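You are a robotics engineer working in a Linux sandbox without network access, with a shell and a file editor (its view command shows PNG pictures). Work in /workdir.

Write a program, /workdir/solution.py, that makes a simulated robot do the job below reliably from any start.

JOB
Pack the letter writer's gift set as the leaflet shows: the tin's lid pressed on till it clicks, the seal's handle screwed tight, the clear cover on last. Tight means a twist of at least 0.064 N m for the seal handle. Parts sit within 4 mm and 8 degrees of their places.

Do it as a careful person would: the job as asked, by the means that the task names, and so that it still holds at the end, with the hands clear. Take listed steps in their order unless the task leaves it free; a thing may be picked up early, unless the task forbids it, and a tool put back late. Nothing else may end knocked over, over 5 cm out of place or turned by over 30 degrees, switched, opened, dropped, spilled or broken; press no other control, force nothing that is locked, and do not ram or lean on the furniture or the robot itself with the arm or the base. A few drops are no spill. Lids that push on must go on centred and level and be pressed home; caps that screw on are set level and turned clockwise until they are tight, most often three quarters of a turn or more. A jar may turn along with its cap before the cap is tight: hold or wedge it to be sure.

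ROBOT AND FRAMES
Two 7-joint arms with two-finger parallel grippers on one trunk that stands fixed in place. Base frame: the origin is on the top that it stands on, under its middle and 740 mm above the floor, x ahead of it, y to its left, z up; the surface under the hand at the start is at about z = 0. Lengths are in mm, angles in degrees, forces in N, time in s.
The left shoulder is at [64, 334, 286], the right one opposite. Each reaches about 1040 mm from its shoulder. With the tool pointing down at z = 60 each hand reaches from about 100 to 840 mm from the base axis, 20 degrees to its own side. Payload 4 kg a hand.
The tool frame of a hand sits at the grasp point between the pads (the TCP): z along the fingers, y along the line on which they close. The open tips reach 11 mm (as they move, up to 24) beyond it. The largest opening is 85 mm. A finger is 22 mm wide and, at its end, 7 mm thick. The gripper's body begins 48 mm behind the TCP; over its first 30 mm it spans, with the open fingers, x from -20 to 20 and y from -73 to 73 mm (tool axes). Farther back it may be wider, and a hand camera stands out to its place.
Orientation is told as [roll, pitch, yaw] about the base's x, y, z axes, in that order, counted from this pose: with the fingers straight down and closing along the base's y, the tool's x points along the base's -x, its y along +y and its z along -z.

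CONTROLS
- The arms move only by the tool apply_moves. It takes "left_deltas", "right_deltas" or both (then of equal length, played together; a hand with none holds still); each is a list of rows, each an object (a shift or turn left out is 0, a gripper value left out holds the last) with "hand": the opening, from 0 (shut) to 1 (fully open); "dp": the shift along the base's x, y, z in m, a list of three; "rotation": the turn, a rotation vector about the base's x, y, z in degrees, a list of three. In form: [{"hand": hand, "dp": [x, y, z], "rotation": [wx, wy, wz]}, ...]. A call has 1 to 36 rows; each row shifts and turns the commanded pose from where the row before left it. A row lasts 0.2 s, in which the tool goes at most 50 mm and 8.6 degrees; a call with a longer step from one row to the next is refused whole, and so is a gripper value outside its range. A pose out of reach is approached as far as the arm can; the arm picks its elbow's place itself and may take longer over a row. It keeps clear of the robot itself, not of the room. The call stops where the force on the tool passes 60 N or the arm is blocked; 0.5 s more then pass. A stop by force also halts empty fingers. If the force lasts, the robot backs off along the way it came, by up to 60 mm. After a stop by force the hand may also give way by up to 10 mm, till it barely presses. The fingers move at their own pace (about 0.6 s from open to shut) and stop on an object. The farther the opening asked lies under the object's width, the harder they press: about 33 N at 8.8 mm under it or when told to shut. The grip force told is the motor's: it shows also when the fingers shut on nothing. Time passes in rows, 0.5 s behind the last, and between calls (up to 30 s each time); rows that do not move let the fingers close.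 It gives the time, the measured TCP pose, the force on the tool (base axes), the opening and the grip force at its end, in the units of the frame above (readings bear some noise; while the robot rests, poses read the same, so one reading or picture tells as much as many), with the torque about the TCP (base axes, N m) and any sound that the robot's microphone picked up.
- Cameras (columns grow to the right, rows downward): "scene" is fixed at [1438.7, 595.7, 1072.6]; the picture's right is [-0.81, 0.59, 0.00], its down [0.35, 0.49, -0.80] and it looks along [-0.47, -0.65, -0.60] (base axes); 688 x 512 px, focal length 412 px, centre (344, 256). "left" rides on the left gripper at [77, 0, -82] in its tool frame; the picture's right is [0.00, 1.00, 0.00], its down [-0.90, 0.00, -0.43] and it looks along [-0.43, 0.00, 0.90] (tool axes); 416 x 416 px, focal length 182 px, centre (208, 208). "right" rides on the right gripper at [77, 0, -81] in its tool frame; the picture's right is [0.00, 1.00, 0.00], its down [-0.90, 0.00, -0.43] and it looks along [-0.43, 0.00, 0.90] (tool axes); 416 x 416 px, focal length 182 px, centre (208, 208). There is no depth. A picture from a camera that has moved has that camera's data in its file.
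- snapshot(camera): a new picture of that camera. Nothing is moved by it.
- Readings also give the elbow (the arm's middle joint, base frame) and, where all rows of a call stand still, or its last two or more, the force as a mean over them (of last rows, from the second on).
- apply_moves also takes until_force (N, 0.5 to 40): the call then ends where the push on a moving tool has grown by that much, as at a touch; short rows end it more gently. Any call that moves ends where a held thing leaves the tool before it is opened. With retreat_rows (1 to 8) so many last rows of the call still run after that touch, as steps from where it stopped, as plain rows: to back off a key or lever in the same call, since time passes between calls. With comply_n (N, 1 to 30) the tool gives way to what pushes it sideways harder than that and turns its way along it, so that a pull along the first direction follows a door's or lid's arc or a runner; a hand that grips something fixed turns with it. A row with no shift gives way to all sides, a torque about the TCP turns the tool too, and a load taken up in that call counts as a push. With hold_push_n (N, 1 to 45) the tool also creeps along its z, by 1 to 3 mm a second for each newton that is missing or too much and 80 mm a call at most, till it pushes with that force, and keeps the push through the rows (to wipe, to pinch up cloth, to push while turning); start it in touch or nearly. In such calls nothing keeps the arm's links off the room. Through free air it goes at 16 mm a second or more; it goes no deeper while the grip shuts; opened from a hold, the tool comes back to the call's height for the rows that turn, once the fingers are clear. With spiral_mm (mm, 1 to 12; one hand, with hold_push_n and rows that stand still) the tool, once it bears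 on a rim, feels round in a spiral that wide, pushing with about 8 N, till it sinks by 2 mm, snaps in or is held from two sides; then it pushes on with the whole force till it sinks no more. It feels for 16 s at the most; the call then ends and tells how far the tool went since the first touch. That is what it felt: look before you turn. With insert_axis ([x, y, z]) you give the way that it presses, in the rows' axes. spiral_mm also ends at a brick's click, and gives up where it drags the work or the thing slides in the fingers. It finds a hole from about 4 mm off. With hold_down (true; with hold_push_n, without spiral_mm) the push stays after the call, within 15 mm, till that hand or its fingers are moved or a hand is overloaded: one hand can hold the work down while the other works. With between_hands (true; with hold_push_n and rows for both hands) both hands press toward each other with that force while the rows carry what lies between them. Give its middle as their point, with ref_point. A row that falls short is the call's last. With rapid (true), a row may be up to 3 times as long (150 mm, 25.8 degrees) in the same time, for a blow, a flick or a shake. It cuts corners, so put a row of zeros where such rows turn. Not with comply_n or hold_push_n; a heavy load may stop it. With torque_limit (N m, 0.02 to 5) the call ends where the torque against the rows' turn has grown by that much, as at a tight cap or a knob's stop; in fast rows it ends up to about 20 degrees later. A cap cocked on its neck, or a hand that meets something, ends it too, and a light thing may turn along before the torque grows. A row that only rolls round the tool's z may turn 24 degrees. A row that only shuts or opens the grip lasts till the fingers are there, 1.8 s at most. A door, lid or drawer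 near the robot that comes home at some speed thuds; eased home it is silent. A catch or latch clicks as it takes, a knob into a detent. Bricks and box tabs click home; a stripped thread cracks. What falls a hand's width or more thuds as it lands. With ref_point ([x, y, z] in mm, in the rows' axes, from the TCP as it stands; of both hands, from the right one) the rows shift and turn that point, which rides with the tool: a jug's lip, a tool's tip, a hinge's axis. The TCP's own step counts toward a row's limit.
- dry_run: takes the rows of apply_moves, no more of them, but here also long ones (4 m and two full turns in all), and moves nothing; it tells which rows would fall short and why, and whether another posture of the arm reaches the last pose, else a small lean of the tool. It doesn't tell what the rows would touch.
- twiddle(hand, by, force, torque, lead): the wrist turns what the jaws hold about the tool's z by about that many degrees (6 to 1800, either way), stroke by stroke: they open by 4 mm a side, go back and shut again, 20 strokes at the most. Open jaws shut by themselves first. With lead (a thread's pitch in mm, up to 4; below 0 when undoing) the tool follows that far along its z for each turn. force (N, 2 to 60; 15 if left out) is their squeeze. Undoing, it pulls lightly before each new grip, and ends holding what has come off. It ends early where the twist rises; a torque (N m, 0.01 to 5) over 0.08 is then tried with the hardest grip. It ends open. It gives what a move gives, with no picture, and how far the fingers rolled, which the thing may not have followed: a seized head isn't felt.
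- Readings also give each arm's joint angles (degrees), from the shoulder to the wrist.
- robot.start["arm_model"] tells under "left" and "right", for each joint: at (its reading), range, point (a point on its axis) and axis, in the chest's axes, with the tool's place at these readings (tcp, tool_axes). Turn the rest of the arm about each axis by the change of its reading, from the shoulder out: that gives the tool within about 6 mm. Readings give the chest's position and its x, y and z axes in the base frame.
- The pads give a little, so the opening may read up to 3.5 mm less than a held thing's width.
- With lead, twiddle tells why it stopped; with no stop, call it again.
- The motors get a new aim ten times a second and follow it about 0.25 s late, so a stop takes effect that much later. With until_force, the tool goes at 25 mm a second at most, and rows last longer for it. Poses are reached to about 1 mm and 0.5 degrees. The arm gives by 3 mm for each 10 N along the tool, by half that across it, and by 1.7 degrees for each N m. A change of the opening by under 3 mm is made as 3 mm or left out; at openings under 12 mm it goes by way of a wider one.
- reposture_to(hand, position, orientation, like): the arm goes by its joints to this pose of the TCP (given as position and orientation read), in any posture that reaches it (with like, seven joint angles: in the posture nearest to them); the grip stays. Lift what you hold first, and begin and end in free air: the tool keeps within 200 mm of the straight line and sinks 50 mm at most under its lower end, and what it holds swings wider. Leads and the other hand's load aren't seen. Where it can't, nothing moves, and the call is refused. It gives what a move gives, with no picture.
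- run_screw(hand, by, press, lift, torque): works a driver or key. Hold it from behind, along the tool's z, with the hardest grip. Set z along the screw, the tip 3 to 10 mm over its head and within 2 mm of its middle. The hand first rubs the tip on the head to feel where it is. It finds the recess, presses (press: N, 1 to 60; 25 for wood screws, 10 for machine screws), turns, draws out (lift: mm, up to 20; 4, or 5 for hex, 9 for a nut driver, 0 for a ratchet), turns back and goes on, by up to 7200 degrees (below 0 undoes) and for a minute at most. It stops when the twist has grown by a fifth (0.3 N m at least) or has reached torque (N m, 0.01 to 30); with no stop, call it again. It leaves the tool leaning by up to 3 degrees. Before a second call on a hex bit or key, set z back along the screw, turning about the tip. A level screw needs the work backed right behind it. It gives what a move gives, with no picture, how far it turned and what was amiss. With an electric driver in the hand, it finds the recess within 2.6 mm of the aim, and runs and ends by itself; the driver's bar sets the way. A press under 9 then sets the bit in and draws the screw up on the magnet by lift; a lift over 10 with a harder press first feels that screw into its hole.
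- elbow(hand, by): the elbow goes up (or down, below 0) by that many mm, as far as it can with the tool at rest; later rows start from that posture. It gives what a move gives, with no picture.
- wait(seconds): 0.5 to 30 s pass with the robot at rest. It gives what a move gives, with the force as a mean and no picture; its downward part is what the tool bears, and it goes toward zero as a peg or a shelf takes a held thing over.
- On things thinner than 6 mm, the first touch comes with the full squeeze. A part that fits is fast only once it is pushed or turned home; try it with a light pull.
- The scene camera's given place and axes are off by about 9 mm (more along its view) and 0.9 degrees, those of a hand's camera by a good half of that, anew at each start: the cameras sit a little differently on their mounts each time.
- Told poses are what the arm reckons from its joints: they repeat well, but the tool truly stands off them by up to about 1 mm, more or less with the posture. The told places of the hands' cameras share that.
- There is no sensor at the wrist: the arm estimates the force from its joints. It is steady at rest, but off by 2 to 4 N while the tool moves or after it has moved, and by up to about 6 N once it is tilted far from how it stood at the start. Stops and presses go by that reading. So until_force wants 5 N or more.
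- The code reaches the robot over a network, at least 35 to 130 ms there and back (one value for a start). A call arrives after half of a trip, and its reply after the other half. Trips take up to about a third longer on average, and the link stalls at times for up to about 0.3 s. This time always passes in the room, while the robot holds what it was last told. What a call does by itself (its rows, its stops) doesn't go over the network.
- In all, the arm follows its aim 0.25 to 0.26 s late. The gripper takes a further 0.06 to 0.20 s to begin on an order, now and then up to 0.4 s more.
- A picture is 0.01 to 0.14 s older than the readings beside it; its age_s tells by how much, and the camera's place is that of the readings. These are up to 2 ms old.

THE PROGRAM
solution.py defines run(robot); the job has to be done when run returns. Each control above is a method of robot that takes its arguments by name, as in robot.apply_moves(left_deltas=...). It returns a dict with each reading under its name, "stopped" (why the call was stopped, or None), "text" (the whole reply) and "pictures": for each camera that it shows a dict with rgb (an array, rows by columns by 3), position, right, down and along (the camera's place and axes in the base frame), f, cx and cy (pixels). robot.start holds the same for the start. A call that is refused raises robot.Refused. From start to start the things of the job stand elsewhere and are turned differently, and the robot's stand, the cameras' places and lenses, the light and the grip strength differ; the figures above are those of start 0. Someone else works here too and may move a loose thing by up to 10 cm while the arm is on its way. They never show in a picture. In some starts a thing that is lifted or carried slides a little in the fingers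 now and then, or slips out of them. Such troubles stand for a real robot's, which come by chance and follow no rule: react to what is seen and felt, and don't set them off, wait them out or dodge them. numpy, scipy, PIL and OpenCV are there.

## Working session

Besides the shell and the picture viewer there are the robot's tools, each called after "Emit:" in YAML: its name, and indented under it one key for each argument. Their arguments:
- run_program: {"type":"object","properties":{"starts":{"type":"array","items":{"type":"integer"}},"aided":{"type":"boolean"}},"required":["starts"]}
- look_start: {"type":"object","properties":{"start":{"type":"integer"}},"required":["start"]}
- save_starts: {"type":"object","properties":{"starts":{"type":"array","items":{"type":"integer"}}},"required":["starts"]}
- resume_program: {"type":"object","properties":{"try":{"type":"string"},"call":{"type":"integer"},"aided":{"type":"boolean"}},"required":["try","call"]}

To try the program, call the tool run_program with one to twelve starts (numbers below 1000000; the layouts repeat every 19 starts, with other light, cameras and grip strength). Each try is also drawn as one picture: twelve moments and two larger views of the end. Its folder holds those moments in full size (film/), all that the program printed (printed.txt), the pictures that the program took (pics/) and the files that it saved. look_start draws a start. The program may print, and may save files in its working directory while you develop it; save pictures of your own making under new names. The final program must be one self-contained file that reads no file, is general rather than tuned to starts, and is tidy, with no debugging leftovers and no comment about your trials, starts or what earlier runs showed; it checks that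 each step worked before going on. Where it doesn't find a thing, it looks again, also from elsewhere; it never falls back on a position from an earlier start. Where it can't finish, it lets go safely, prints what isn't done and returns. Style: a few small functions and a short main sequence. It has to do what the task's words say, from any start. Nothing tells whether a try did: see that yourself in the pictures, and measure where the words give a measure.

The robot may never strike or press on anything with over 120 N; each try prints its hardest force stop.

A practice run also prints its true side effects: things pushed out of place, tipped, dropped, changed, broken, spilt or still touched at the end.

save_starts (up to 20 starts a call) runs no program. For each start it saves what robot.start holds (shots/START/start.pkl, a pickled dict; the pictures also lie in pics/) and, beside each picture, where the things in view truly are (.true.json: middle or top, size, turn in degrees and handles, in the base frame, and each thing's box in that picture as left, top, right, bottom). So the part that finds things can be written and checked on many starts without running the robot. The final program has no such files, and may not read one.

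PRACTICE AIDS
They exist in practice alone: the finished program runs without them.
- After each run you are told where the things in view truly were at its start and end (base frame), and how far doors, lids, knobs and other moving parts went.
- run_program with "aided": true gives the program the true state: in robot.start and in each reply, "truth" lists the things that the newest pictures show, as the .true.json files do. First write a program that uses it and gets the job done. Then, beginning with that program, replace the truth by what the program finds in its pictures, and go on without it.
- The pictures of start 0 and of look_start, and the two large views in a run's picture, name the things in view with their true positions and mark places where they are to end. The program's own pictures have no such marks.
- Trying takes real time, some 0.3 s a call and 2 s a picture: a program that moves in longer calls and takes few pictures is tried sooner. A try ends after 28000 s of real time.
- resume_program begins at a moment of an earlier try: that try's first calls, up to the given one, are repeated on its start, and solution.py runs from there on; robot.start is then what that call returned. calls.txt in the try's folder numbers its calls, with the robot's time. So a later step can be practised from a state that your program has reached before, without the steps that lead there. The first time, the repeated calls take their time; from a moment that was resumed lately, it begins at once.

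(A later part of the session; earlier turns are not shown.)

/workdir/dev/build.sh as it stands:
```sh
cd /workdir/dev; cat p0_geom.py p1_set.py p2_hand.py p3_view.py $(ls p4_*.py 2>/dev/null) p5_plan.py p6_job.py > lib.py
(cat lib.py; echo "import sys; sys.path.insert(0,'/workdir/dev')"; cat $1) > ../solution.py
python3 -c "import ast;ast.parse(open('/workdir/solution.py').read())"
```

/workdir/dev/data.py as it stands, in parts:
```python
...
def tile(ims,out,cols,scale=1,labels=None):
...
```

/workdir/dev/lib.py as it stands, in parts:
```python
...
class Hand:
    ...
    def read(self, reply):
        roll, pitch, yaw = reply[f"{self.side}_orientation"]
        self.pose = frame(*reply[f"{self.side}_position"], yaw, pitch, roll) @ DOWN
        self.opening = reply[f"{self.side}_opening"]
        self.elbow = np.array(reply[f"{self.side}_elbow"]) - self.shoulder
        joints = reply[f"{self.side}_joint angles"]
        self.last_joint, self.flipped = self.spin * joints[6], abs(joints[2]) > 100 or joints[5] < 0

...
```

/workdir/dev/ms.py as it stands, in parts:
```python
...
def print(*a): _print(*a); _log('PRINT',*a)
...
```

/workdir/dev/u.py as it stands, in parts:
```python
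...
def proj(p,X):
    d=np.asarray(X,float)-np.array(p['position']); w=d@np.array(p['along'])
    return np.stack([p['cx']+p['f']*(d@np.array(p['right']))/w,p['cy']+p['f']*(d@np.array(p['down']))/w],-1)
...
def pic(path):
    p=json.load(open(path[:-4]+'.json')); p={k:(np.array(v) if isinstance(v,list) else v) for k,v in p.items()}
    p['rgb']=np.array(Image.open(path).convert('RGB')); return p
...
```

```bash
cd /workdir/dev; sh build.sh /dev/null; cp lib.py ../solution.py; awk 'length>120{print FILENAME": "FNR}' ../solution.py; python3 - <<'E'
import ast,re,collections
src=open('/workdir/solution.py').read(); t=ast.parse(src)
defs=set()
for n in ast.walk(t):
    if isinstance(n,(ast.FunctionDef,ast.ClassDef)): defs.add(n.name)
for n in t.body:
    if isinstance(n,ast.Assign):
        for x in ast.walk(n.targets[0]):
            if isinstance(x,ast.Name): defs.add(x.id)
    if isinstance(n,(ast.Import,ast.ImportFrom)):
        for a in n.names: defs.add(a.asname or a.name)
print([d for d in defs if len(re.findall(r'\b'+re.escape(d)+r'\b',src))<2])
print(sorted(((n.end_lineno-n.lineno+1,n.name) for n in ast.walk(t) if isinstance(n,ast.FunctionDef)),reverse=True)[:8])
E
cp lib.py old/v24.py; grep -n "open(\|sys\.\|pickle\|truth" ../solution.py
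```

```text
['run']
[(23, 'put_in'), (20, 'resting_finds'), (18, 'search_tray'), (18, 'run'), (18, 'insert'), (18, 'grasps'), (18, 'fit_tray'), (18, 'find_leaflet')]
```

Emit:
run_program:
  starts: [119,120,121]

```text
start 119: the program ran to its end; ended at 640 s after 474 calls; force stops 0; side effects: none; picture: runs/027_start119/film.png
truly, at the start (base frame, mm): small blue ink bottle middle [353.0, 498.0, 23.0], turned -3.0 degrees; small green ink bottle middle [265.0, 367.0, 23.0], turned 16.0 degrees; small black ink bottle middle [401.0, 169.0, 23.0], turned -30.0 degrees; small orange ink bottle middle [543.0, 417.0, 23.0], turned 137.0 degrees; red wax stick middle [296.0, 255.0, 8.0], turned 95.0 degrees; gold wax stick middle [495.0, 292.0, 8.0], turned 70.0 degrees; purple wax stick middle [541.0, 144.0, 8.0], turned 172.0 degrees; white wax stick middle [597.0, 37.0, 8.0], turned 51.0 degrees; teal tape roll middle [604.0, -283.0, 8.0], turned -14.0 degrees; pink tape roll middle [542.0, -84.0, 8.0], turned -18.0 degrees; yellow tape roll middle [630.0, -397.0, 8.0], turned -55.0 degrees; nib tin middle [529.0, 218.0, 11.0], turned 90.0 degrees; seal die middle [454.0, 231.0, 12.0], turned 111.0 degrees; clear cover middle [446.0, -293.0, 46.0], turned 108.0 degrees; tin lid middle [446.0, 361.0, 5.0], turned 170.0 degrees; seal handle middle [623.0, -118.0, 12.0], turned 126.0 degrees
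truly, at the end (base frame, mm): small blue ink bottle middle [376.0, -87.0, 35.0], turned 0.0 degrees; small green ink bottle middle [375.0, -44.0, 35.0], turned 0.0 degrees; small black ink bottle middle [375.0, -1.0, 35.0], turned 0.0 degrees; small orange ink bottle middle [376.0, 40.0, 35.0], turned 90.0 degrees; red wax stick middle [451.0, -97.0, 20.0], turned 90.0 degrees; gold wax stick middle [451.0, -68.0, 20.0], turned 90.0 degrees; purple wax stick middle [450.0, -38.0, 20.0], turned -90.0 degrees; white wax stick middle [451.0, -9.0, 20.0], turned 90.0 degrees; pink tape roll middle [457.0, 87.0, 43.0], turned -17.0 degrees; yellow tape roll middle [457.0, 86.0, 58.0], turned -56.0 degrees; nib tin middle [377.0, 88.0, 23.0], turned 60.0 degrees; seal die middle [451.0, 30.0, 24.0], turned 87.0 degrees; clear cover middle [422.0, 1.0, 54.0], turned 90.0 degrees; tin lid middle [377.0, 88.0, 33.0], turned 112.0 degrees; seal handle middle [451.0, 30.0, 49.0], turned 144.0 degrees
green ink bottle: the left hand has no way there
The gift set is packed.

start 120: the program ran to its end; ended at 581 s after 406 calls; force stops 0; side effects: none; picture: runs/027_start120/film.png
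truly, at the start (base frame, mm): small blue ink bottle middle [319.0, -19.0, 23.0], turned -106.0 degrees; small green ink bottle middle [85.0, 163.0, 23.0], turned -81.0 degrees; small black ink bottle middle [175.0, 44.0, 23.0], turned -96.0 degrees; small orange ink bottle middle [187.0, 135.0, 23.0], turned -51.0 degrees; red wax stick middle [423.0, 190.0, 8.0], turned -132.0 degrees; gold wax stick middle [323.0, 255.0, 8.0], turned 166.0 degrees; purple wax stick middle [386.0, 120.0, 8.0], turned 61.0 degrees; white wax stick middle [571.0, 46.0, 8.0], turned -160.0 degrees; teal tape roll middle [802.0, -242.0, 8.0], turned -154.0 degrees; pink tape roll middle [532.0, -45.0, 8.0], turned -165.0 degrees; yellow tape roll middle [744.0, -125.0, 8.0], turned 31.0 degrees; nib tin middle [466.0, 72.0, 11.0], turned 71.0 degrees; seal die middle [670.0, -172.0, 12.0], turned 106.0 degrees; clear cover middle [640.0, -329.0, 46.0], turned 135.0 degrees; tin lid middle [365.0, 57.0, 5.0], turned 169.0 degrees; seal handle middle [576.0, -90.0, 12.0], turned -112.0 degrees
truly, at the end (base frame, mm): small blue ink bottle middle [471.0, -221.0, 35.0], turned -135.0 degrees; small green ink bottle middle [441.0, -191.0, 35.0], turned -135.0 degrees; small black ink bottle middle [411.0, -162.0, 35.0], turned -135.0 degrees; small orange ink bottle middle [381.0, -132.0, 35.0], turned -135.0 degrees; red wax stick middle [531.0, -175.0, 20.0], turned 135.0 degrees; gold wax stick middle [510.0, -154.0, 20.0], turned 135.0 degrees; purple wax stick middle [490.0, -134.0, 20.0], turned 135.0 degrees; white wax stick middle [470.0, -113.0, 20.0], turned 136.0 degrees; teal tape roll middle [406.0, -43.0, 28.0], turned -161.0 degrees; pink tape roll middle [405.0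, -42.0, 43.0], turned -150.0 degrees; yellow tape roll middle [405.0, -43.0, 58.0], turned 43.0 degrees; nib tin middle [347.0, -99.0, 23.0], turned 66.0 degrees; seal die middle [441.0, -86.0, 24.0], turned 43.0 degrees; clear cover middle [440.0, -126.0, 54.0], turned 135.0 degrees; tin lid middle [347.0, -99.0, 33.0], turned 155.0 degrees; seal handle middle [441.0, -86.0, 49.0], turned 72.0 degrees
black ink bottle: it is not where it was
The gift set is packed.

start 121: the program ran to its end; ended at 550 s after 389 calls; force stops 0; side effects: none; picture: runs/027_start121/film.png
truly, at the start (base frame, mm): small blue ink bottle middle [273.0, 87.0, 23.0], turned -47.0 degrees; small green ink bottle middle [342.0, 71.0, 23.0], turned -162.0 degrees; small black ink bottle middle [278.0, -59.0, 23.0], turned -137.0 degrees; small orange ink bottle middle [301.0, 18.0, 23.0], turned -18.0 degrees; red wax stick middle [132.0, 0.0, 8.0], turned -9.0 degrees; gold wax stick middle [243.0, 136.0, 8.0], turned -70.0 degrees; purple wax stick middle [313.0, 271.0, 8.0], turned -74.0 degrees; white wax stick middle [112.0, 215.0, 8.0], turned 69.0 degrees; teal tape roll middle [767.0, -217.0, 8.0], turned -99.0 degrees; pink tape roll middle [542.0, 54.0, 8.0], turned -102.0 degrees; yellow tape roll middle [516.0, -26.0, 8.0], turned -11.0 degrees; nib tin middle [164.0, 99.0, 11.0], turned 160.0 degrees; seal die middle [470.0, 18.0, 12.0], turned 135.0 degrees; clear cover middle [648.0, -306.0, 46.0], turned 127.0 degrees; tin lid middle [442.0, 99.0, 5.0], turned 83.0 degrees; seal handle middle [677.0, -82.0, 12.0], turned 121.0 degrees
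truly, at the end (base frame, mm): small blue ink bottle middle [470.0, -222.0, 35.0], turned -46.0 degrees; small green ink bottle middle [440.0, -192.0, 35.0], turned 135.0 degrees; small black ink bottle middle [411.0, -162.0, 35.0], turned -135.0 degrees; small orange ink bottle middle [381.0, -132.0, 35.0], turned -45.0 degrees; red wax stick middle [531.0, -176.0, 20.0], turned -45.0 degrees; gold wax stick middle [509.0, -157.0, 20.0], turned -45.0 degrees; purple wax stick middle [489.0, -135.0, 20.0], turned -45.0 degrees; white wax stick middle [469.0, -115.0, 20.0], turned 135.0 degrees; pink tape roll middle [405.0, -43.0, 43.0], turned -89.0 degrees; yellow tape roll middle [405.0, -43.0, 58.0], turned -25.0 degrees; nib tin middle [347.0, -99.0, 23.0], turned 177.0 degrees; seal die middle [441.0, -86.0, 24.0], turned 135.0 degrees; clear cover middle [440.0, -127.0, 54.0], turned 135.0 degrees; tin lid middle [347.0, -99.0, 33.0], turned 95.0 degrees; seal handle middle [441.0, -86.0, 49.0], turned 134.0 degrees; leaflet middle [279.0, -299.0, 133.0], turned 129.0 degrees
The gift set is packed.
```

View /workdir/runs/027_start119/film.png

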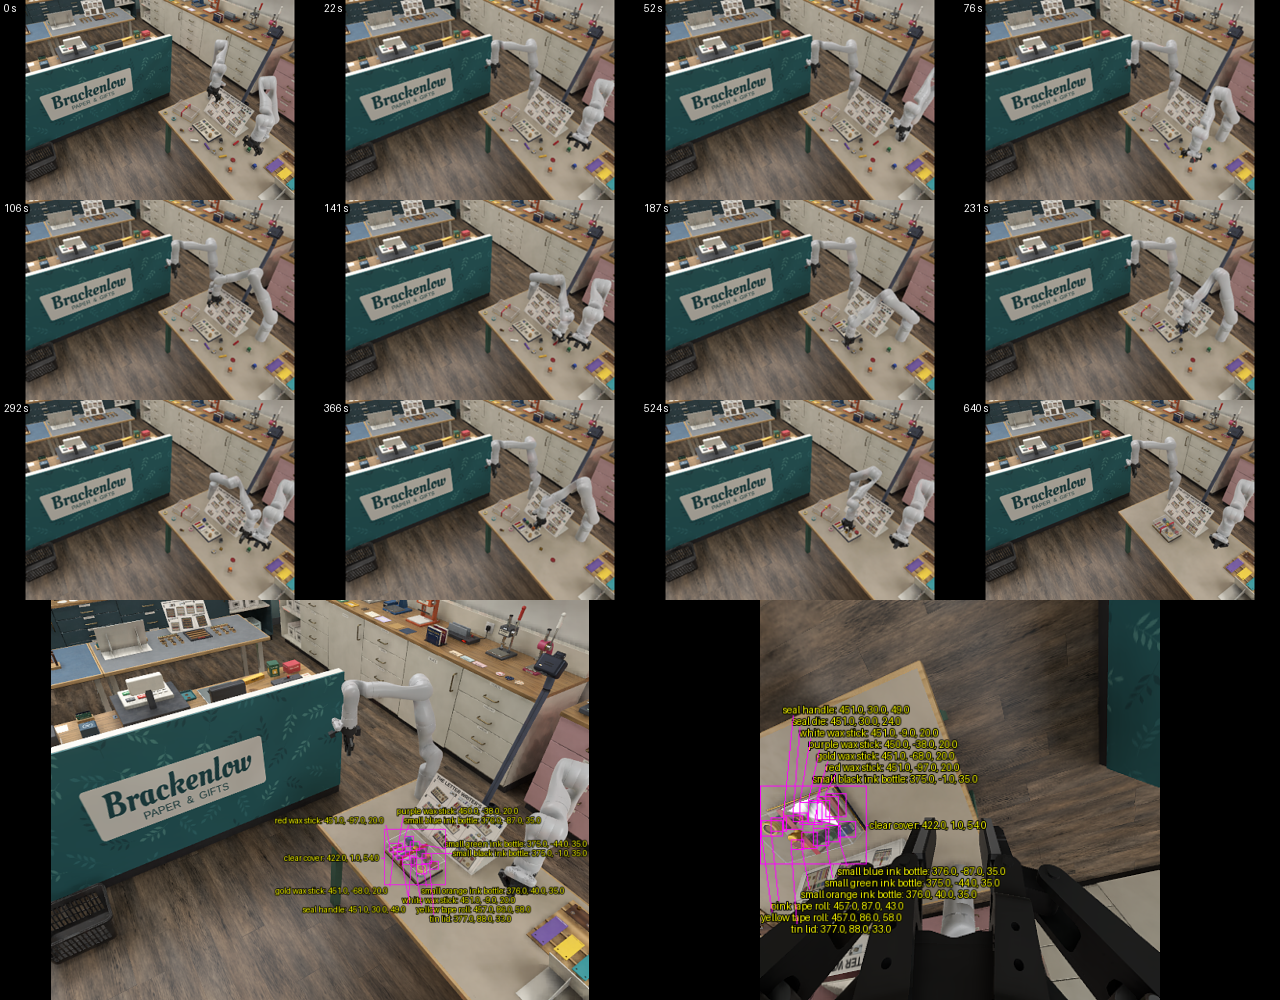

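Emit:
run_program:
  starts: [122,123,124,125,126,127,128,129,130,131,132,133]

```text
start 122: the program ran to its end; ended at 616 s after 435 calls; force stops 0; side effects: none; picture: runs/028_start122/film.png
truly, at the start (base frame, mm): small blue ink bottle middle [407.0, 290.0, 23.0], turned 69.0 degrees; small green ink bottle middle [394.0, 180.0, 23.0], turned -119.0 degrees; small black ink bottle middle [302.0, 214.0, 23.0], turned -157.0 degrees; small orange ink bottle middle [367.0, 364.0, 23.0], turned 173.0 degrees; red wax stick middle [439.0, 389.0, 8.0], turned 21.0 degrees; gold wax stick middle [273.0, 312.0, 8.0], turned -161.0 degrees; purple wax stick middle [313.0, 459.0, 8.0], turned -15.0 degrees; white wax stick middle [384.0, 229.0, 8.0], turned -89.0 degrees; teal tape roll middle [540.0, -281.0, 8.0], turned -95.0 degrees; pink tape roll middle [438.0, -215.0, 8.0], turned -92.0 degrees; yellow tape roll middle [612.0, -381.0, 8.0], turned -77.0 degrees; nib tin middle [636.0, 34.0, 11.0], turned -156.0 degrees; seal die middle [497.0, 177.0, 12.0], turned 117.0 degrees; clear cover middle [374.0, -353.0, 46.0], turned -180.0 degrees; tin lid middle [534.0, 248.0, 5.0], turned -138.0 degrees; seal handle middle [610.0, 184.0, 12.0], turned 72.0 degrees
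truly, at the end (base frame, mm): small blue ink bottle middle [372.0, -86.0, 35.0], turned 89.0 degrees; small green ink bottle middle [373.0, -45.0, 35.0], turned 179.0 degrees; small black ink bottle middle [374.0, -2.0, 35.0], turned -92.0 degrees; small orange ink bottle middle [374.0, 39.0, 35.0], turned 89.0 degrees; red wax stick middle [447.0, -98.0, 20.0], turned 89.0 degrees; gold wax stick middle [449.0, -70.0, 20.0], turned 89.0 degrees; purple wax stick middle [448.0, -39.0, 20.0], turned -91.0 degrees; white wax stick middle [448.0, -11.0, 20.0], turned -91.0 degrees; teal tape roll middle [457.0, 84.0, 28.0], turned -95.0 degrees; pink tape roll middle [456.0, 85.0, 43.0], turned -88.0 degrees; yellow tape roll middle [456.0, 85.0, 58.0], turned -77.0 degrees; nib tin middle [377.0, 87.0, 23.0], turned -174.0 degrees; seal die middle [450.0, 28.0, 24.0], turned 87.0 degrees; clear cover middle [420.0, 1.0, 54.0], turned -92.0 degrees; tin lid middle [377.0, 87.0, 33.0], turned -175.0 degrees; seal handle middle [450.0, 28.0, 49.0], turned 97.0 degrees
The gift set is packed.

start 123: the program ran to its end; ended at 625 s after 417 calls; force stops 0; side effects: none; picture: runs/028_start123/film.png
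truly, at the start (base frame, mm): small blue ink bottle middle [220.0, 163.0, 23.0], turned 64.0 degrees; small green ink bottle middle [306.0, 87.0, 23.0], turned -18.0 degrees; small black ink bottle middle [152.0, 80.0, 23.0], turned 16.0 degrees; small orange ink bottle middle [67.0, -84.0, 23.0], turned 149.0 degrees; red wax stick middle [367.0, 123.0, 8.0], turned 60.0 degrees; gold wax stick middle [271.0, 46.0, 8.0], turned -153.0 degrees; purple wax stick middle [187.0, 7.0, 8.0], turned 175.0 degrees; white wax stick middle [556.0, 0.0, 8.0], turned -137.0 degrees; teal tape roll middle [684.0, -133.0, 8.0], turned -139.0 degrees; pink tape roll middle [645.0, -55.0, 8.0], turned -117.0 degrees; yellow tape roll middle [796.0, -226.0, 8.0], turned 168.0 degrees; nib tin middle [478.0, 86.0, 11.0], turned -101.0 degrees; seal die middle [607.0, -134.0, 12.0], turned 172.0 degrees; clear cover middle [670.0, -347.0, 46.0], turned 139.0 degrees; tin lid middle [395.0, 205.0, 5.0], turned 9.0 degrees; seal handle middle [299.0, -43.0, 12.0], turned -13.0 degrees
truly, at the end (base frame, mm): small blue ink bottle middle [469.0, -222.0, 35.0], turned 45.0 degrees; small green ink bottle middle [439.0, -192.0, 35.0], turned -135.0 degrees; small black ink bottle middle [409.0, -163.0, 35.0], turned -45.0 degrees; small orange ink bottle middle [380.0, -134.0, 35.0], turned 135.0 degrees; red wax stick middle [529.0, -176.0, 20.0], turned 135.0 degrees; gold wax stick middle [509.0, -154.0, 20.0], turned 136.0 degrees; purple wax stick middle [488.0, -134.0, 20.0], turned 135.0 degrees; white wax stick middle [468.0, -114.0, 20.0], turned -45.0 degrees; pink tape roll middle [403.0, -42.0, 43.0], turned -103.0 degrees; yellow tape roll middle [404.0, -43.0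, 58.0], turned 168.0 degrees; nib tin middle [346.0, -99.0, 23.0], turned -117.0 degrees; seal die middle [440.0, -87.0, 24.0], turned 132.0 degrees; clear cover middle [438.0, -126.0, 54.0], turned 135.0 degrees; tin lid middle [346.0, -99.0, 33.0], turned -4.0 degrees; seal handle middle [440.0, -87.0, 49.0], turned -46.0 degrees; leaflet middle [339.0, -323.0, 133.0], turned 137.0 degrees
yellow tape roll: it is no longer there
The gift set is packed.

start 124: the program ran to its end; ended at 531 s after 368 calls; force stops 0; side effects: none; picture: runs/028_start124/film.png
truly, at the start (base frame, mm): small blue ink bottle middle [455.0, 204.0, 23.0], turned 59.0 degrees; small green ink bottle middle [344.0, 160.0, 23.0], turned -161.0 degrees; small black ink bottle middle [342.0, 416.0, 23.0], turned 11.0 degrees; small orange ink bottle middle [508.0, 313.0, 23.0], turned -85.0 degrees; red wax stick middle [607.0, 402.0, 8.0], turned -11.0 degrees; gold wax stick middle [586.0, 166.0, 8.0], turned 86.0 degrees; purple wax stick middle [629.0, 90.0, 8.0], turned 177.0 degrees; white wax stick middle [549.0, -44.0, 8.0], turned 0.0 degrees; teal tape roll middle [570.0, -196.0, 8.0], turned -166.0 degrees; pink tape roll middle [566.0, -335.0, 8.0], turned 61.0 degrees; yellow tape roll middle [526.0, -418.0, 8.0], turned 4.0 degrees; nib tin middle [354.0, 239.0, 11.0], turned 43.0 degrees; seal die middle [573.0, 39.0, 12.0], turned 66.0 degrees; clear cover middle [379.0, -307.0, 46.0], turned 88.0 degrees; tin lid middle [492.0, 392.0, 5.0], turned -68.0 degrees; seal handle middle [360.0, 322.0, 12.0], turned -133.0 degrees
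truly, at the end (base frame, mm): small blue ink bottle middle [375.0, -86.0, 35.0], turned 90.0 degrees; small green ink bottle middle [375.0, -44.0, 35.0], turned 180.0 degrees; small black ink bottle middle [376.0, -2.0, 35.0], turned -90.0 degrees; small orange ink bottle middle [376.0, 40.0, 35.0], turned -180.0 degrees; red wax stick middle [450.0, -96.0, 20.0], turned -90.0 degrees; gold wax stick middle [450.0, -67.0, 20.0], turned 90.0 degrees; purple wax stick middle [451.0, -38.0, 20.0], turned -90.0 degrees; white wax stick middle [451.0, -9.0, 20.0], turned 90.0 degrees; teal tape roll middle [456.0, 87.0, 28.0], turned -157.0 degrees; pink tape roll middle [456.0, 87.0, 43.0], turned 60.0 degrees; yellow tape roll middle [456.0, 87.0, 58.0], turned 5.0 degrees; nib tin middle [376.0, 87.0, 23.0], turned 8.0 degrees; seal die middle [451.0, 30.0, 24.0], turned -2.0 degrees; clear cover middle [421.0, 1.0, 54.0], turned 90.0 degrees; tin lid middle [376.0, 87.0, 33.0], turned -128.0 degrees; seal handle middle [451.0, 30.0, 49.0], turned -149.0 degrees
The gift set is packed.

start 125: the program ran to its end; ended at 632 s after 436 calls; force stops 0; side effects: none; picture: runs/028_start125/film.png
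truly, at the start (base frame, mm): small blue ink bottle middle [106.0, 47.0, 23.0], turned -32.0 degrees; small green ink bottle middle [488.0, 1.0, 23.0], turned 36.0 degrees; small black ink bottle middle [518.0, 85.0, 23.0], turned -48.0 degrees; small orange ink bottle middle [251.0, 28.0, 23.0], turned 71.0 degrees; red wax stick middle [445.0, 138.0, 8.0], turned -121.0 degrees; gold wax stick middle [328.0, 166.0, 8.0], turned 72.0 degrees; purple wax stick middle [156.0, 196.0, 8.0], turned 84.0 degrees; white wax stick middle [381.0, 216.0, 8.0], turned -156.0 degrees; teal tape roll middle [838.0, -299.0, 8.0], turned 43.0 degrees; pink tape roll middle [719.0, -229.0, 8.0], turned -118.0 degrees; yellow tape roll middle [684.0, -135.0, 8.0], turned -164.0 degrees; nib tin middle [453.0, 48.0, 11.0], turned 130.0 degrees; seal die middle [540.0, 24.0, 12.0], turned 22.0 degrees; clear cover middle [657.0, -351.0, 46.0], turned 139.0 degrees; tin lid middle [265.0, 235.0, 5.0], turned 81.0 degrees; seal handle middle [618.0, 12.0, 12.0], turned 93.0 degrees
truly, at the end (base frame, mm): small blue ink bottle middle [463.0, -222.0, 35.0], turned -47.0 degrees; small green ink bottle middle [433.0, -192.0, 35.0], turned 42.0 degrees; small black ink bottle middle [404.0, -160.0, 35.0], turned -48.0 degrees; small orange ink bottle middle [376.0, -129.0, 35.0], turned 43.0 degrees; red wax stick middle [524.0, -179.0, 20.0], turned -48.0 degrees; gold wax stick middle [505.0, -158.0, 20.0], turned 132.0 degrees; purple wax stick middle [486.0, -136.0, 20.0], turned 132.0 degrees; white wax stick middle [465.0, -115.0, 20.0], turned 133.0 degrees; teal tape roll middle [405.0, -41.0, 28.0], turned 20.0 degrees; pink tape roll middle [405.0, -40.0, 43.0], turned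 -100.0 degrees; yellow tape roll middle [406.0, -41.0, 58.0], turned -157.0 degrees; nib tin middle [345.0, -93.0, 23.0], turned 139.0 degrees; seal die middle [439.0, -85.0, 24.0], turned 40.0 degrees; clear cover middle [435.0, -127.0, 54.0], turned 132.0 degrees; tin lid middle [345.0, -93.0, 33.0], turned 95.0 degrees; seal handle middle [439.0, -85.0, 49.0], turned 144.0 degrees
gold wax stick: it slipped out of the fingers
The gift set is packed.

start 126: the program ran to its end; ended at 569 s after 420 calls; force stops 0; side effects: none; picture: runs/028_start126/film.png
truly, at the start (base frame, mm): small blue ink bottle middle [416.0, 235.0, 23.0], turned 178.0 degrees; small green ink bottle middle [376.0, 142.0, 23.0], turned 147.0 degrees; small black ink bottle middle [596.0, 145.0, 23.0], turned -110.0 degrees; small orange ink bottle middle [521.0, 332.0, 23.0], turned -162.0 degrees; red wax stick middle [620.0, -4.0, 8.0], turned -97.0 degrees; gold wax stick middle [432.0, 330.0, 8.0], turned 24.0 degrees; purple wax stick middle [384.0, 326.0, 8.0], turned -5.0 degrees; white wax stick middle [553.0, -106.0, 8.0], turned -68.0 degrees; teal tape roll middle [547.0, -335.0, 8.0], turned 174.0 degrees; pink tape roll middle [588.0, -264.0, 8.0], turned -50.0 degrees; yellow tape roll middle [640.0, -342.0, 8.0], turned 128.0 degrees; nib tin middle [475.0, 247.0, 11.0], turned -123.0 degrees; seal die middle [579.0, -183.0, 12.0], turned 174.0 degrees; clear cover middle [367.0, -388.0, 46.0], turned -158.0 degrees; tin lid middle [549.0, 53.0, 5.0], turned 142.0 degrees; seal handle middle [463.0, 96.0, 12.0], turned 37.0 degrees
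truly, at the end (base frame, mm): small blue ink bottle middle [377.0, -185.0, 35.0], turned 180.0 degrees; small green ink bottle middle [378.0, -143.0, 35.0], turned 89.0 degrees; small black ink bottle middle [378.0, -101.0, 35.0], turned 180.0 degrees; small orange ink bottle middle [378.0, -60.0, 35.0], turned 179.0 degrees; red wax stick middle [452.0, -194.0, 20.0], turned -90.0 degrees; gold wax stick middle [453.0, -166.0, 20.0], turned 90.0 degrees; purple wax stick middle [453.0, -137.0, 20.0], turned 90.0 degrees; white wax stick middle [453.0, -108.0, 20.0], turned -90.0 degrees; teal tape roll middle [457.0, -12.0, 28.0], turned 171.0 degrees; pink tape roll middle [457.0, -12.0, 43.0], turned -52.0 degrees; yellow tape roll middle [458.0, -13.0, 58.0], turned 132.0 degrees; nib tin middle [378.0, -12.0, 23.0], turned -161.0 degrees; seal die middle [452.0, -70.0, 24.0], turned 178.0 degrees; clear cover middle [423.0, -97.0, 54.0], turned -90.0 degrees; tin lid middle [378.0, -12.0, 33.0], turned 112.0 degrees; seal handle middle [452.0, -70.0, 49.0], turned 29.0 degrees
purple wax stick: it is no longer there
The gift set is packed.

start 127: the program ran to its end; ended at 932 s after 698 calls; force stops 0; side effects: none; picture: runs/028_start127/film.png
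truly, at the start (base frame, mm): small blue ink bottle middle [564.0, 245.0, 23.0], turned 51.0 degrees; small green ink bottle middle [225.0, 251.0, 23.0], turned -150.0 degrees; small black ink bottle middle [336.0, 179.0, 23.0], turned 117.0 degrees; small orange ink bottle middle [396.0, 334.0, 23.0], turned -24.0 degrees; red wax stick middle [647.0, 170.0, 8.0], turned -128.0 degrees; gold wax stick middle [503.0, 164.0, 8.0], turned 75.0 degrees; purple wax stick middle [585.0, 372.0, 8.0], turned 133.0 degrees; white wax stick middle [396.0, 419.0, 8.0], turned 119.0 degrees; teal tape roll middle [625.0, -85.0, 8.0], turned 122.0 degrees; pink tape roll middle [631.0, -187.0, 8.0], turned -101.0 degrees; yellow tape roll middle [570.0, -297.0, 8.0], turned 33.0 degrees; nib tin middle [439.0, 233.0, 11.0], turned 64.0 degrees; seal die middle [572.0, 127.0, 12.0], turned 45.0 degrees; clear cover middle [416.0, -288.0, 46.0], turned 92.0 degrees; tin lid middle [315.0, 446.0, 5.0], turned -62.0 degrees; seal handle middle [347.0, 279.0, 12.0], turned -157.0 degrees
truly, at the end (base frame, mm): small blue ink bottle middle [376.0, -87.0, 35.0], turned -1.0 degrees; small green ink bottle middle [375.0, -44.0, 35.0], turned 180.0 degrees; small black ink bottle middle [376.0, -3.0, 35.0], turned 90.0 degrees; small orange ink bottle middle [376.0, 39.0, 35.0], turned -90.0 degrees; red wax stick middle [450.0, -98.0, 20.0], turned -90.0 degrees; gold wax stick middle [451.0, -68.0, 20.0], turned 90.0 degrees; purple wax stick middle [451.0, -39.0, 20.0], turned 89.0 degrees; white wax stick middle [450.0, -11.0, 20.0], turned 89.0 degrees; teal tape roll middle [625.0, -85.0, 8.0], turned 122.0 degrees; pink tape roll middle [631.0, -187.0, 8.0], turned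 -101.0 degrees; yellow tape roll middle [570.0, -297.0, 8.0], turned 33.0 degrees; nib tin middle [377.0, 86.0, 23.0], turned 29.0 degrees; seal die middle [450.0, 29.0, 24.0], turned -3.0 degrees; clear cover middle [416.0, -288.0, 46.0], turned 92.0 degrees; tin lid middle [377.0, 86.0, 33.0], turned -122.0 degrees; seal handle middle [450.0, 29.0, 49.0], turned -123.0 degrees
gold wax stick: it does not go in
blue ink bottle: it does not go in
orange ink bottle: it slipped out of the fingers
teal tape roll: not found
teal tape roll: tried again, out of the leaflet's order
teal tape roll: not found
pink tape roll: tried again, out of the leaflet's order
yellow tape roll: tried again, out of the leaflet's order
Not packed: teal tape roll, pink tape roll, yellow tape roll, clear cover

start 128: the program ran to its end; ended at 631 s after 469 calls; force stops 0; side effects: none; picture: runs/028_start128/film.png
truly, at the start (base frame, mm): small blue ink bottle middle [544.0, 226.0, 23.0], turned 85.0 degrees; small green ink bottle middle [608.0, 345.0, 23.0], turned -54.0 degrees; small black ink bottle middle [596.0, 124.0, 23.0], turned 152.0 degrees; small orange ink bottle middle [430.0, 235.0, 23.0], turned -98.0 degrees; red wax stick middle [446.0, 322.0, 8.0], turned -77.0 degrees; gold wax stick middle [295.0, 271.0, 8.0], turned 160.0 degrees; purple wax stick middle [578.0, -68.0, 8.0], turned 111.0 degrees; white wax stick middle [628.0, 235.0, 8.0], turned 3.0 degrees; teal tape roll middle [638.0, -255.0, 8.0], turned -95.0 degrees; pink tape roll middle [494.0, -172.0, 8.0], turned 146.0 degrees; yellow tape roll middle [620.0, -132.0, 8.0], turned 49.0 degrees; nib tin middle [373.0, 491.0, 11.0], turned -54.0 degrees; seal die middle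 [535.0, 46.0, 12.0], turned -22.0 degrees; clear cover middle [361.0, -335.0, 46.0], turned 13.0 degrees; tin lid middle [522.0, 348.0, 5.0], turned 92.0 degrees; seal handle middle [398.0, -186.0, 12.0], turned 36.0 degrees
truly, at the end (base frame, mm): small blue ink bottle middle [373.0, -86.0, 35.0], turned 89.0 degrees; small green ink bottle middle [373.0, -45.0, 35.0], turned -91.0 degrees; small black ink bottle middle [374.0, -3.0, 35.0], turned 89.0 degrees; small orange ink bottle middle [375.0, 39.0, 35.0], turned 179.0 degrees; red wax stick middle [448.0, -98.0, 20.0], turned -92.0 degrees; gold wax stick middle [449.0, -69.0, 20.0], turned 88.0 degrees; purple wax stick middle [449.0, -40.0, 20.0], turned 89.0 degrees; white wax stick middle [449.0, -10.0, 20.0], turned 88.0 degrees; pink tape roll middle [457.0, 84.0, 43.0], turned 143.0 degrees; yellow tape roll middle [457.0, 85.0, 58.0], turned 48.0 degrees; seal die middle [450.0, 28.0, 24.0], turned 85.0 degrees; clear cover middle [419.0, 1.0, 54.0], turned 89.0 degrees; tin lid middle [376.0, 87.0, 33.0], turned 2.0 degrees; seal handle middle [450.0, 28.0, 49.0], turned -78.0 degrees
seal die: it slipped out of the fingers
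tin lid: it is no longer there
The gift set is packed.

start 129: the program ran to its end; ended at 568 s after 405 calls; force stops 0; side effects: none; picture: runs/028_start129/film.png
truly, at the start (base frame, mm): small blue ink bottle middle [596.0, 223.0, 23.0], turned 32.0 degrees; small green ink bottle middle [473.0, 182.0, 23.0], turned 53.0 degrees; small black ink bottle middle [423.0, 239.0, 23.0], turned 7.0 degrees; small orange ink bottle middle [176.0, 307.0, 23.0], turned 171.0 degrees; red wax stick middle [473.0, 296.0, 8.0], turned -6.0 degrees; gold wax stick middle [609.0, 291.0, 8.0], turned -135.0 degrees; purple wax stick middle [287.0, 74.0, 8.0], turned -179.0 degrees; white wax stick middle [436.0, 400.0, 8.0], turned 51.0 degrees; teal tape roll middle [552.0, -353.0, 8.0], turned -79.0 degrees; pink tape roll middle [610.0, -153.0, 8.0], turned -15.0 degrees; yellow tape roll middle [595.0, -271.0, 8.0], turned 29.0 degrees; nib tin middle [575.0, -20.0, 11.0], turned -33.0 degrees; seal die middle [548.0, -139.0, 12.0], turned 98.0 degrees; clear cover middle [389.0, -311.0, 46.0], turned -110.0 degrees; tin lid middle [606.0, 66.0, 5.0], turned 58.0 degrees; seal handle middle [581.0, 138.0, 12.0], turned 5.0 degrees
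truly, at the end (base frame, mm): small blue ink bottle middle [373.0, -88.0, 35.0], turned -2.0 degrees; small green ink bottle middle [373.0, -46.0, 35.0], turned -1.0 degrees; small black ink bottle middle [375.0, -3.0, 35.0], turned -2.0 degrees; small orange ink bottle middle [375.0, 39.0, 35.0], turned 179.0 degrees; red wax stick middle [448.0, -99.0, 20.0], turned -92.0 degrees; gold wax stick middle [448.0, -70.0, 20.0], turned -92.0 degrees; purple wax stick middle [449.0, -41.0, 20.0], turned 89.0 degrees; white wax stick middle [450.0, -11.0, 20.0], turned 88.0 degrees; pink tape roll middle [456.0, 84.0, 43.0], turned -16.0 degrees; yellow tape roll middle [457.0, 84.0, 58.0], turned 21.0 degrees; nib tin middle [377.0, 86.0, 23.0], turned -6.0 degrees; seal die middle [450.0, 28.0, 24.0], turned 177.0 degrees; clear cover middle [421.0, -1.0, 54.0], turned -91.0 degrees; tin lid middle [377.0, 86.0, 33.0], turned 26.0 degrees; seal handle middle [450.0, 28.0, 49.0], turned -93.0 degrees
orange ink bottle: it slipped out of the fingers
The gift set is packed.

start 130: the program ran to its end; ended at 642 s after 437 calls; force stops 0; side effects: none; picture: runs/028_start130/film.png
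truly, at the start (base frame, mm): small blue ink bottle middle [166.0, -99.0, 23.0], turned -69.0 degrees; small green ink bottle middle [308.0, -40.0, 23.0], turned -121.0 degrees; small black ink bottle middle [183.0, -16.0, 23.0], turned -29.0 degrees; small orange ink bottle middle [308.0, 229.0, 23.0], turned -164.0 degrees; red wax stick middle [300.0, 47.0, 8.0], turned -77.0 degrees; gold wax stick middle [114.0, 197.0, 8.0], turned 82.0 degrees; purple wax stick middle [403.0, 89.0, 8.0], turned -49.0 degrees; white wax stick middle [483.0, 27.0, 8.0], turned -178.0 degrees; teal tape roll middle [735.0, -194.0, 8.0], turned -126.0 degrees; pink tape roll middle [625.0, -46.0, 8.0], turned 30.0 degrees; yellow tape roll middle [638.0, -180.0, 8.0], turned 36.0 degrees; nib tin middle [209.0, 110.0, 11.0], turned -27.0 degrees; seal die middle [574.0, 45.0, 12.0], turned 44.0 degrees; clear cover middle [611.0, -327.0, 46.0], turned 136.0 degrees; tin lid middle [348.0, 176.0, 5.0], turned -165.0 degrees; seal handle middle [481.0, 128.0, 12.0], turned 30.0 degrees
truly, at the end (base frame, mm): small blue ink bottle middle [467.0, -219.0, 35.0], turned -136.0 degrees; small green ink bottle middle [438.0, -188.0, 35.0], turned -136.0 degrees; small black ink bottle middle [408.0, -157.0, 35.0], turned -46.0 degrees; small orange ink bottle middle [380.0, -128.0, 35.0], turned 134.0 degrees; red wax stick middle [529.0, -174.0, 20.0], turned -46.0 degrees; gold wax stick middle [508.0, -152.0, 20.0], turned 134.0 degrees; purple wax stick middle [488.0, -133.0, 20.0], turned -46.0 degrees; white wax stick middle [467.0, -111.0, 20.0], turned 134.0 degrees; teal tape roll middle [405.0, -39.0, 28.0], turned -107.0 degrees; pink tape roll middle [405.0, -41.0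, 43.0], turned 46.0 degrees; yellow tape roll middle [405.0, -39.0, 58.0], turned 20.0 degrees; nib tin middle [347.0, -94.0, 23.0], turned -11.0 degrees; seal die middle [440.0, -84.0, 24.0], turned 42.0 degrees; clear cover middle [438.0, -124.0, 54.0], turned 134.0 degrees; tin lid middle [347.0, -94.0, 33.0], turned -154.0 degrees; seal handle middle [440.0, -84.0, 49.0], turned 30.0 degrees
orange ink bottle: it slipped out of the fingers
The gift set is packed.

start 131: the program ran to its end; ended at 547 s after 379 calls; force stops 0; side effects: none; picture: runs/028_start131/film.png
truly, at the start (base frame, mm): small blue ink bottle middle [408.0, 213.0, 23.0], turned -157.0 degrees; small green ink bottle middle [409.0, 457.0, 23.0], turned 14.0 degrees; small black ink bottle middle [334.0, 334.0, 23.0], turned 4.0 degrees; small orange ink bottle middle [287.0, 260.0, 23.0], turned 11.0 degrees; red wax stick middle [452.0, 274.0, 8.0], turned 108.0 degrees; gold wax stick middle [620.0, 111.0, 8.0], turned 90.0 degrees; purple wax stick middle [594.0, 353.0, 8.0], turned 103.0 degrees; white wax stick middle [238.0, 378.0, 8.0], turned 77.0 degrees; teal tape roll middle [617.0, -72.0, 8.0], turned -20.0 degrees; pink tape roll middle [659.0, -298.0, 8.0], turned -29.0 degrees; yellow tape roll middle [564.0, -405.0, 8.0], turned 58.0 degrees; nib tin middle [554.0, 213.0, 11.0], turned -148.0 degrees; seal die middle [565.0, -296.0, 12.0], turned 83.0 degrees; clear cover middle [388.0, -310.0, 46.0], turned 89.0 degrees; tin lid middle [452.0, 363.0, 5.0], turned 83.0 degrees; seal handle middle [537.0, -38.0, 12.0], turned 86.0 degrees
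truly, at the end (base frame, mm): small blue ink bottle middle [377.0, -88.0, 35.0], turned 180.0 degrees; small green ink bottle middle [377.0, -47.0, 35.0], turned -90.0 degrees; small black ink bottle middle [377.0, -4.0, 35.0], turned -90.0 degrees; small orange ink bottle middle [377.0, 39.0, 35.0], turned 0.0 degrees; red wax stick middle [451.0, -98.0, 20.0], turned 90.0 degrees; gold wax stick middle [451.0, -70.0, 20.0], turned 90.0 degrees; purple wax stick middle [451.0, -40.0, 20.0], turned 90.0 degrees; white wax stick middle [452.0, -11.0, 20.0], turned 90.0 degrees; teal tape roll middle [457.0, 84.0, 28.0], turned -20.0 degrees; pink tape roll middle [457.0, 85.0, 43.0], turned -38.0 degrees; yellow tape roll middle [457.0, 85.0, 58.0], turned 66.0 degrees; nib tin middle [377.0, 86.0, 23.0], turned 168.0 degrees; seal die middle [451.0, 28.0, 24.0], turned 178.0 degrees; clear cover middle [422.0, -1.0, 54.0], turned 90.0 degrees; tin lid middle [377.0, 86.0, 33.0], turned 17.0 degrees; seal handle middle [451.0, 28.0, 49.0], turned -93.0 degrees
The gift set is packed.

start 132: the program ran to its end; ended at 664 s after 452 calls; force stops 0; side effects: none; picture: runs/028_start132/film.png
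truly, at the start (base frame, mm): small blue ink bottle middle [547.0, 233.0, 23.0], turned 99.0 degrees; small green ink bottle middle [275.0, 341.0, 23.0], turned 127.0 degrees; small black ink bottle middle [530.0, 398.0, 23.0], turned 91.0 degrees; small orange ink bottle middle [600.0, 215.0, 23.0], turned 167.0 degrees; red wax stick middle [349.0, 205.0, 8.0], turned -20.0 degrees; gold wax stick middle [460.0, 478.0, 8.0], turned -77.0 degrees; purple wax stick middle [403.0, 356.0, 8.0], turned -112.0 degrees; white wax stick middle [577.0, 320.0, 8.0], turned 156.0 degrees; teal tape roll middle [579.0, -242.0, 8.0], turned -172.0 degrees; pink tape roll middle [553.0, -6.0, 8.0], turned -104.0 degrees; yellow tape roll middle [633.0, -370.0, 8.0], turned -53.0 degrees; nib tin middle [485.0, 311.0, 11.0], turned 80.0 degrees; seal die middle [542.0, 173.0, 12.0], turned -130.0 degrees; clear cover middle [427.0, -281.0, 46.0], turned 91.0 degrees; tin lid middle [602.0, 60.0, 5.0], turned -103.0 degrees; seal handle middle [618.0, 133.0, 12.0], turned -50.0 degrees
truly, at the end (base frame, mm): small blue ink bottle middle [375.0, -87.0, 35.0], turned 90.0 degrees; small green ink bottle middle [375.0, -44.0, 35.0], turned -180.0 degrees; small black ink bottle middle [374.0, -3.0, 35.0], turned 0.0 degrees; small orange ink bottle middle [375.0, 40.0, 35.0], turned 90.0 degrees; red wax stick middle [450.0, -96.0, 20.0], turned -90.0 degrees; gold wax stick middle [450.0, -67.0, 20.0], turned -90.0 degrees; purple wax stick middle [450.0, -38.0, 20.0], turned -90.0 degrees; white wax stick middle [449.0, -9.0, 20.0], turned 90.0 degrees; teal tape roll middle [455.0, 86.0, 28.0], turned -174.0 degrees; pink tape roll middle [455.0, 86.0, 43.0], turned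 -105.0 degrees; yellow tape roll middle [455.0, 86.0, 58.0], turned -50.0 degrees; nib tin middle [376.0, 87.0, 23.0], turned 43.0 degrees; seal die middle [450.0, 29.0, 24.0], turned 178.0 degrees; clear cover middle [420.0, 0.0, 54.0], turned 90.0 degrees; tin lid middle [376.0, 87.0, 33.0], turned -134.0 degrees; seal handle middle [450.0, 29.0, 49.0], turned 72.0 degrees
The gift set is packed.

start 133: the program ran to its end; ended at 659 s after 459 calls; force stops 0; side effects: none; picture: runs/028_start133/film.png
truly, at the start (base frame, mm): small blue ink bottle middle [633.0, 68.0, 23.0], turned -15.0 degrees; small green ink bottle middle [354.0, 390.0, 23.0], turned 98.0 degrees; small black ink bottle middle [422.0, 408.0, 23.0], turned -40.0 degrees; small orange ink bottle middle [554.0, 182.0, 23.0], turned -139.0 degrees; red wax stick middle [332.0, 170.0, 8.0], turned -54.0 degrees; gold wax stick middle [302.0, 320.0, 8.0], turned 145.0 degrees; purple wax stick middle [621.0, 262.0, 8.0], turned 76.0 degrees; white wax stick middle [411.0, 315.0, 8.0], turned 179.0 degrees; teal tape roll middle [637.0, -156.0, 8.0], turned 34.0 degrees; pink tape roll middle [648.0, -18.0, 8.0], turned 13.0 degrees; yellow tape roll middle [640.0, -367.0, 8.0], turned -36.0 degrees; nib tin middle [408.0, 197.0, 11.0], turned 114.0 degrees; seal die middle [552.0, 236.0, 12.0], turned 58.0 degrees; clear cover middle [485.0, -276.0, 46.0], turned 77.0 degrees; tin lid middle [533.0, 375.0, 5.0], turned -115.0 degrees; seal handle middle [548.0, -12.0, 12.0], turned -15.0 degrees
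truly, at the end (base frame, mm): small blue ink bottle middle [376.0, -87.0, 35.0], turned 0.0 degrees; small green ink bottle middle [376.0, -45.0, 35.0], turned 0.0 degrees; small black ink bottle middle [377.0, -3.0, 35.0], turned -90.0 degrees; small orange ink bottle middle [377.0, 39.0, 35.0], turned 180.0 degrees; red wax stick middle [452.0, -98.0, 20.0], turned -90.0 degrees; gold wax stick middle [452.0, -69.0, 20.0], turned 90.0 degrees; purple wax stick middle [452.0, -40.0, 20.0], turned 90.0 degrees; white wax stick middle [452.0, -10.0, 20.0], turned -90.0 degrees; teal tape roll middle [457.0, 84.0, 28.0], turned 29.0 degrees; pink tape roll middle [458.0, 84.0, 43.0], turned 11.0 degrees; yellow tape roll middle [458.0, 85.0, 58.0], turned -36.0 degrees; nib tin middle [378.0, 86.0, 23.0], turned 86.0 degrees; seal die middle [452.0, 29.0, 24.0], turned -3.0 degrees; clear cover middle [422.0, 0.0, 54.0], turned 90.0 degrees; tin lid middle [378.0, 86.0, 33.0], turned -174.0 degrees; seal handle middle [452.0, 29.0, 49.0], turned -89.0 degrees
red wax stick: it is no longer there
The gift set is packed.
```

```bash
cd /workdir/dev; ls ../runs/028_start127 ../runs/028_start127/pics | head -30; ls ../runs/028_start127/pics/*.png | wc -l; head -5 ../runs/028_start127/calls.txt | cut -c1-300; cat > t58.py <<'E'
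from data import *
import json,sys
run='/workdir/runs/028_start127/pics/'
F=sorted(glob.glob(run+'*.png'),key=lambda x:int(x.split('/')[-1].split('_')[0]))
ims=[];lab=[]
for f in F:
    p=u.pic(f)
    if 'scene' in f: continue
    q=u.proj(p,[625,-85,8]); w=(np.array([625,-85,8])-p['position'])@p['along']
    if w>0 and 30<q[0]<386 and 30<q[1]<280:
        x,y=map(int,q); ims.append(p['rgb'][y-30:y+30,x-30:x+30]); lab.append(f.split('/')[-1][:5])
print(len(ims))
tile(ims[:14]+ims[-34:],'a.png',8,2.6,lab[:14]+lab[-34:])
E
python3 t58.py
```

```text
../runs/028_start127:
calls.txt
film
film.png
pics
printed.txt
solution.py

../runs/028_start127/pics:
000_left.json
000_left.png
000_right.json
000_right.png
000_scene.json
000_scene.png
006_left.json
006_left.png
010_left.json
010_left.png
013_left.json
013_left.png
016_left.json
016_left.png
022_right.json
022_right.png
026_right.json
026_right.png
029_right.json
029_right.png
034_right.json
163
1 1.5 s dry_run
2 7.1 s apply_moves
3 7.2 s dry_run
4 11.3 s apply_moves
5 11.4 s snapshot
17
```

View /workdir/pics/a.png

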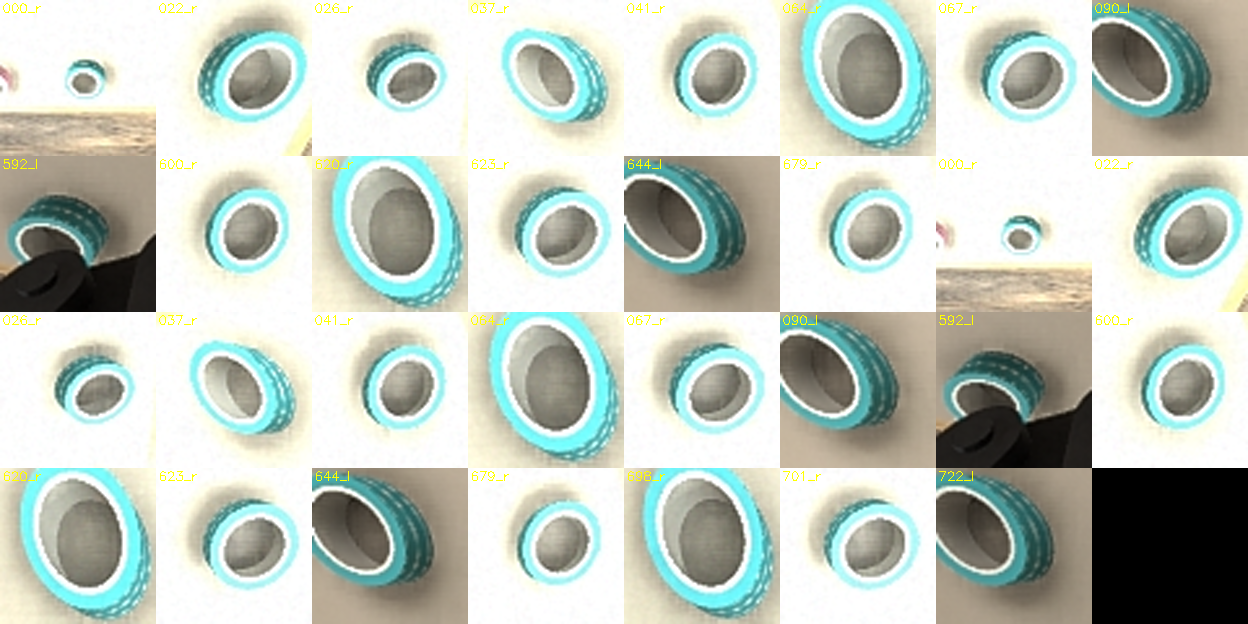

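```bash
cd /workdir/dev; cat > t58.py <<'E'
from data import *
run='/workdir/runs/028_start127/pics/'
F=sorted(glob.glob(run+'*.png'),key=lambda x:int(x.split('/')[-1].split('_')[0]))[:27]
F=[f for f in F if 'scene' not in f][:24]
tile([u.pic(f)['rgb'][:330] for f in F],'a.png',5,0.7,[f.split('/')[-1][:5] for f in F])
E
python3 t58.py; cat ../runs/028_start127/pics/022_right.json
```

```text
{"position": [459.3, -81.6, 251.6], "right": [0.9755, 0.2199, 0.0018], "down": [0.1977, -0.8804, 0.431], "along": [0.0964, -0.42, -0.9023], "f": 182.1, "cx": 208.0, "cy": 208.0, "age_s": 0.041}
```

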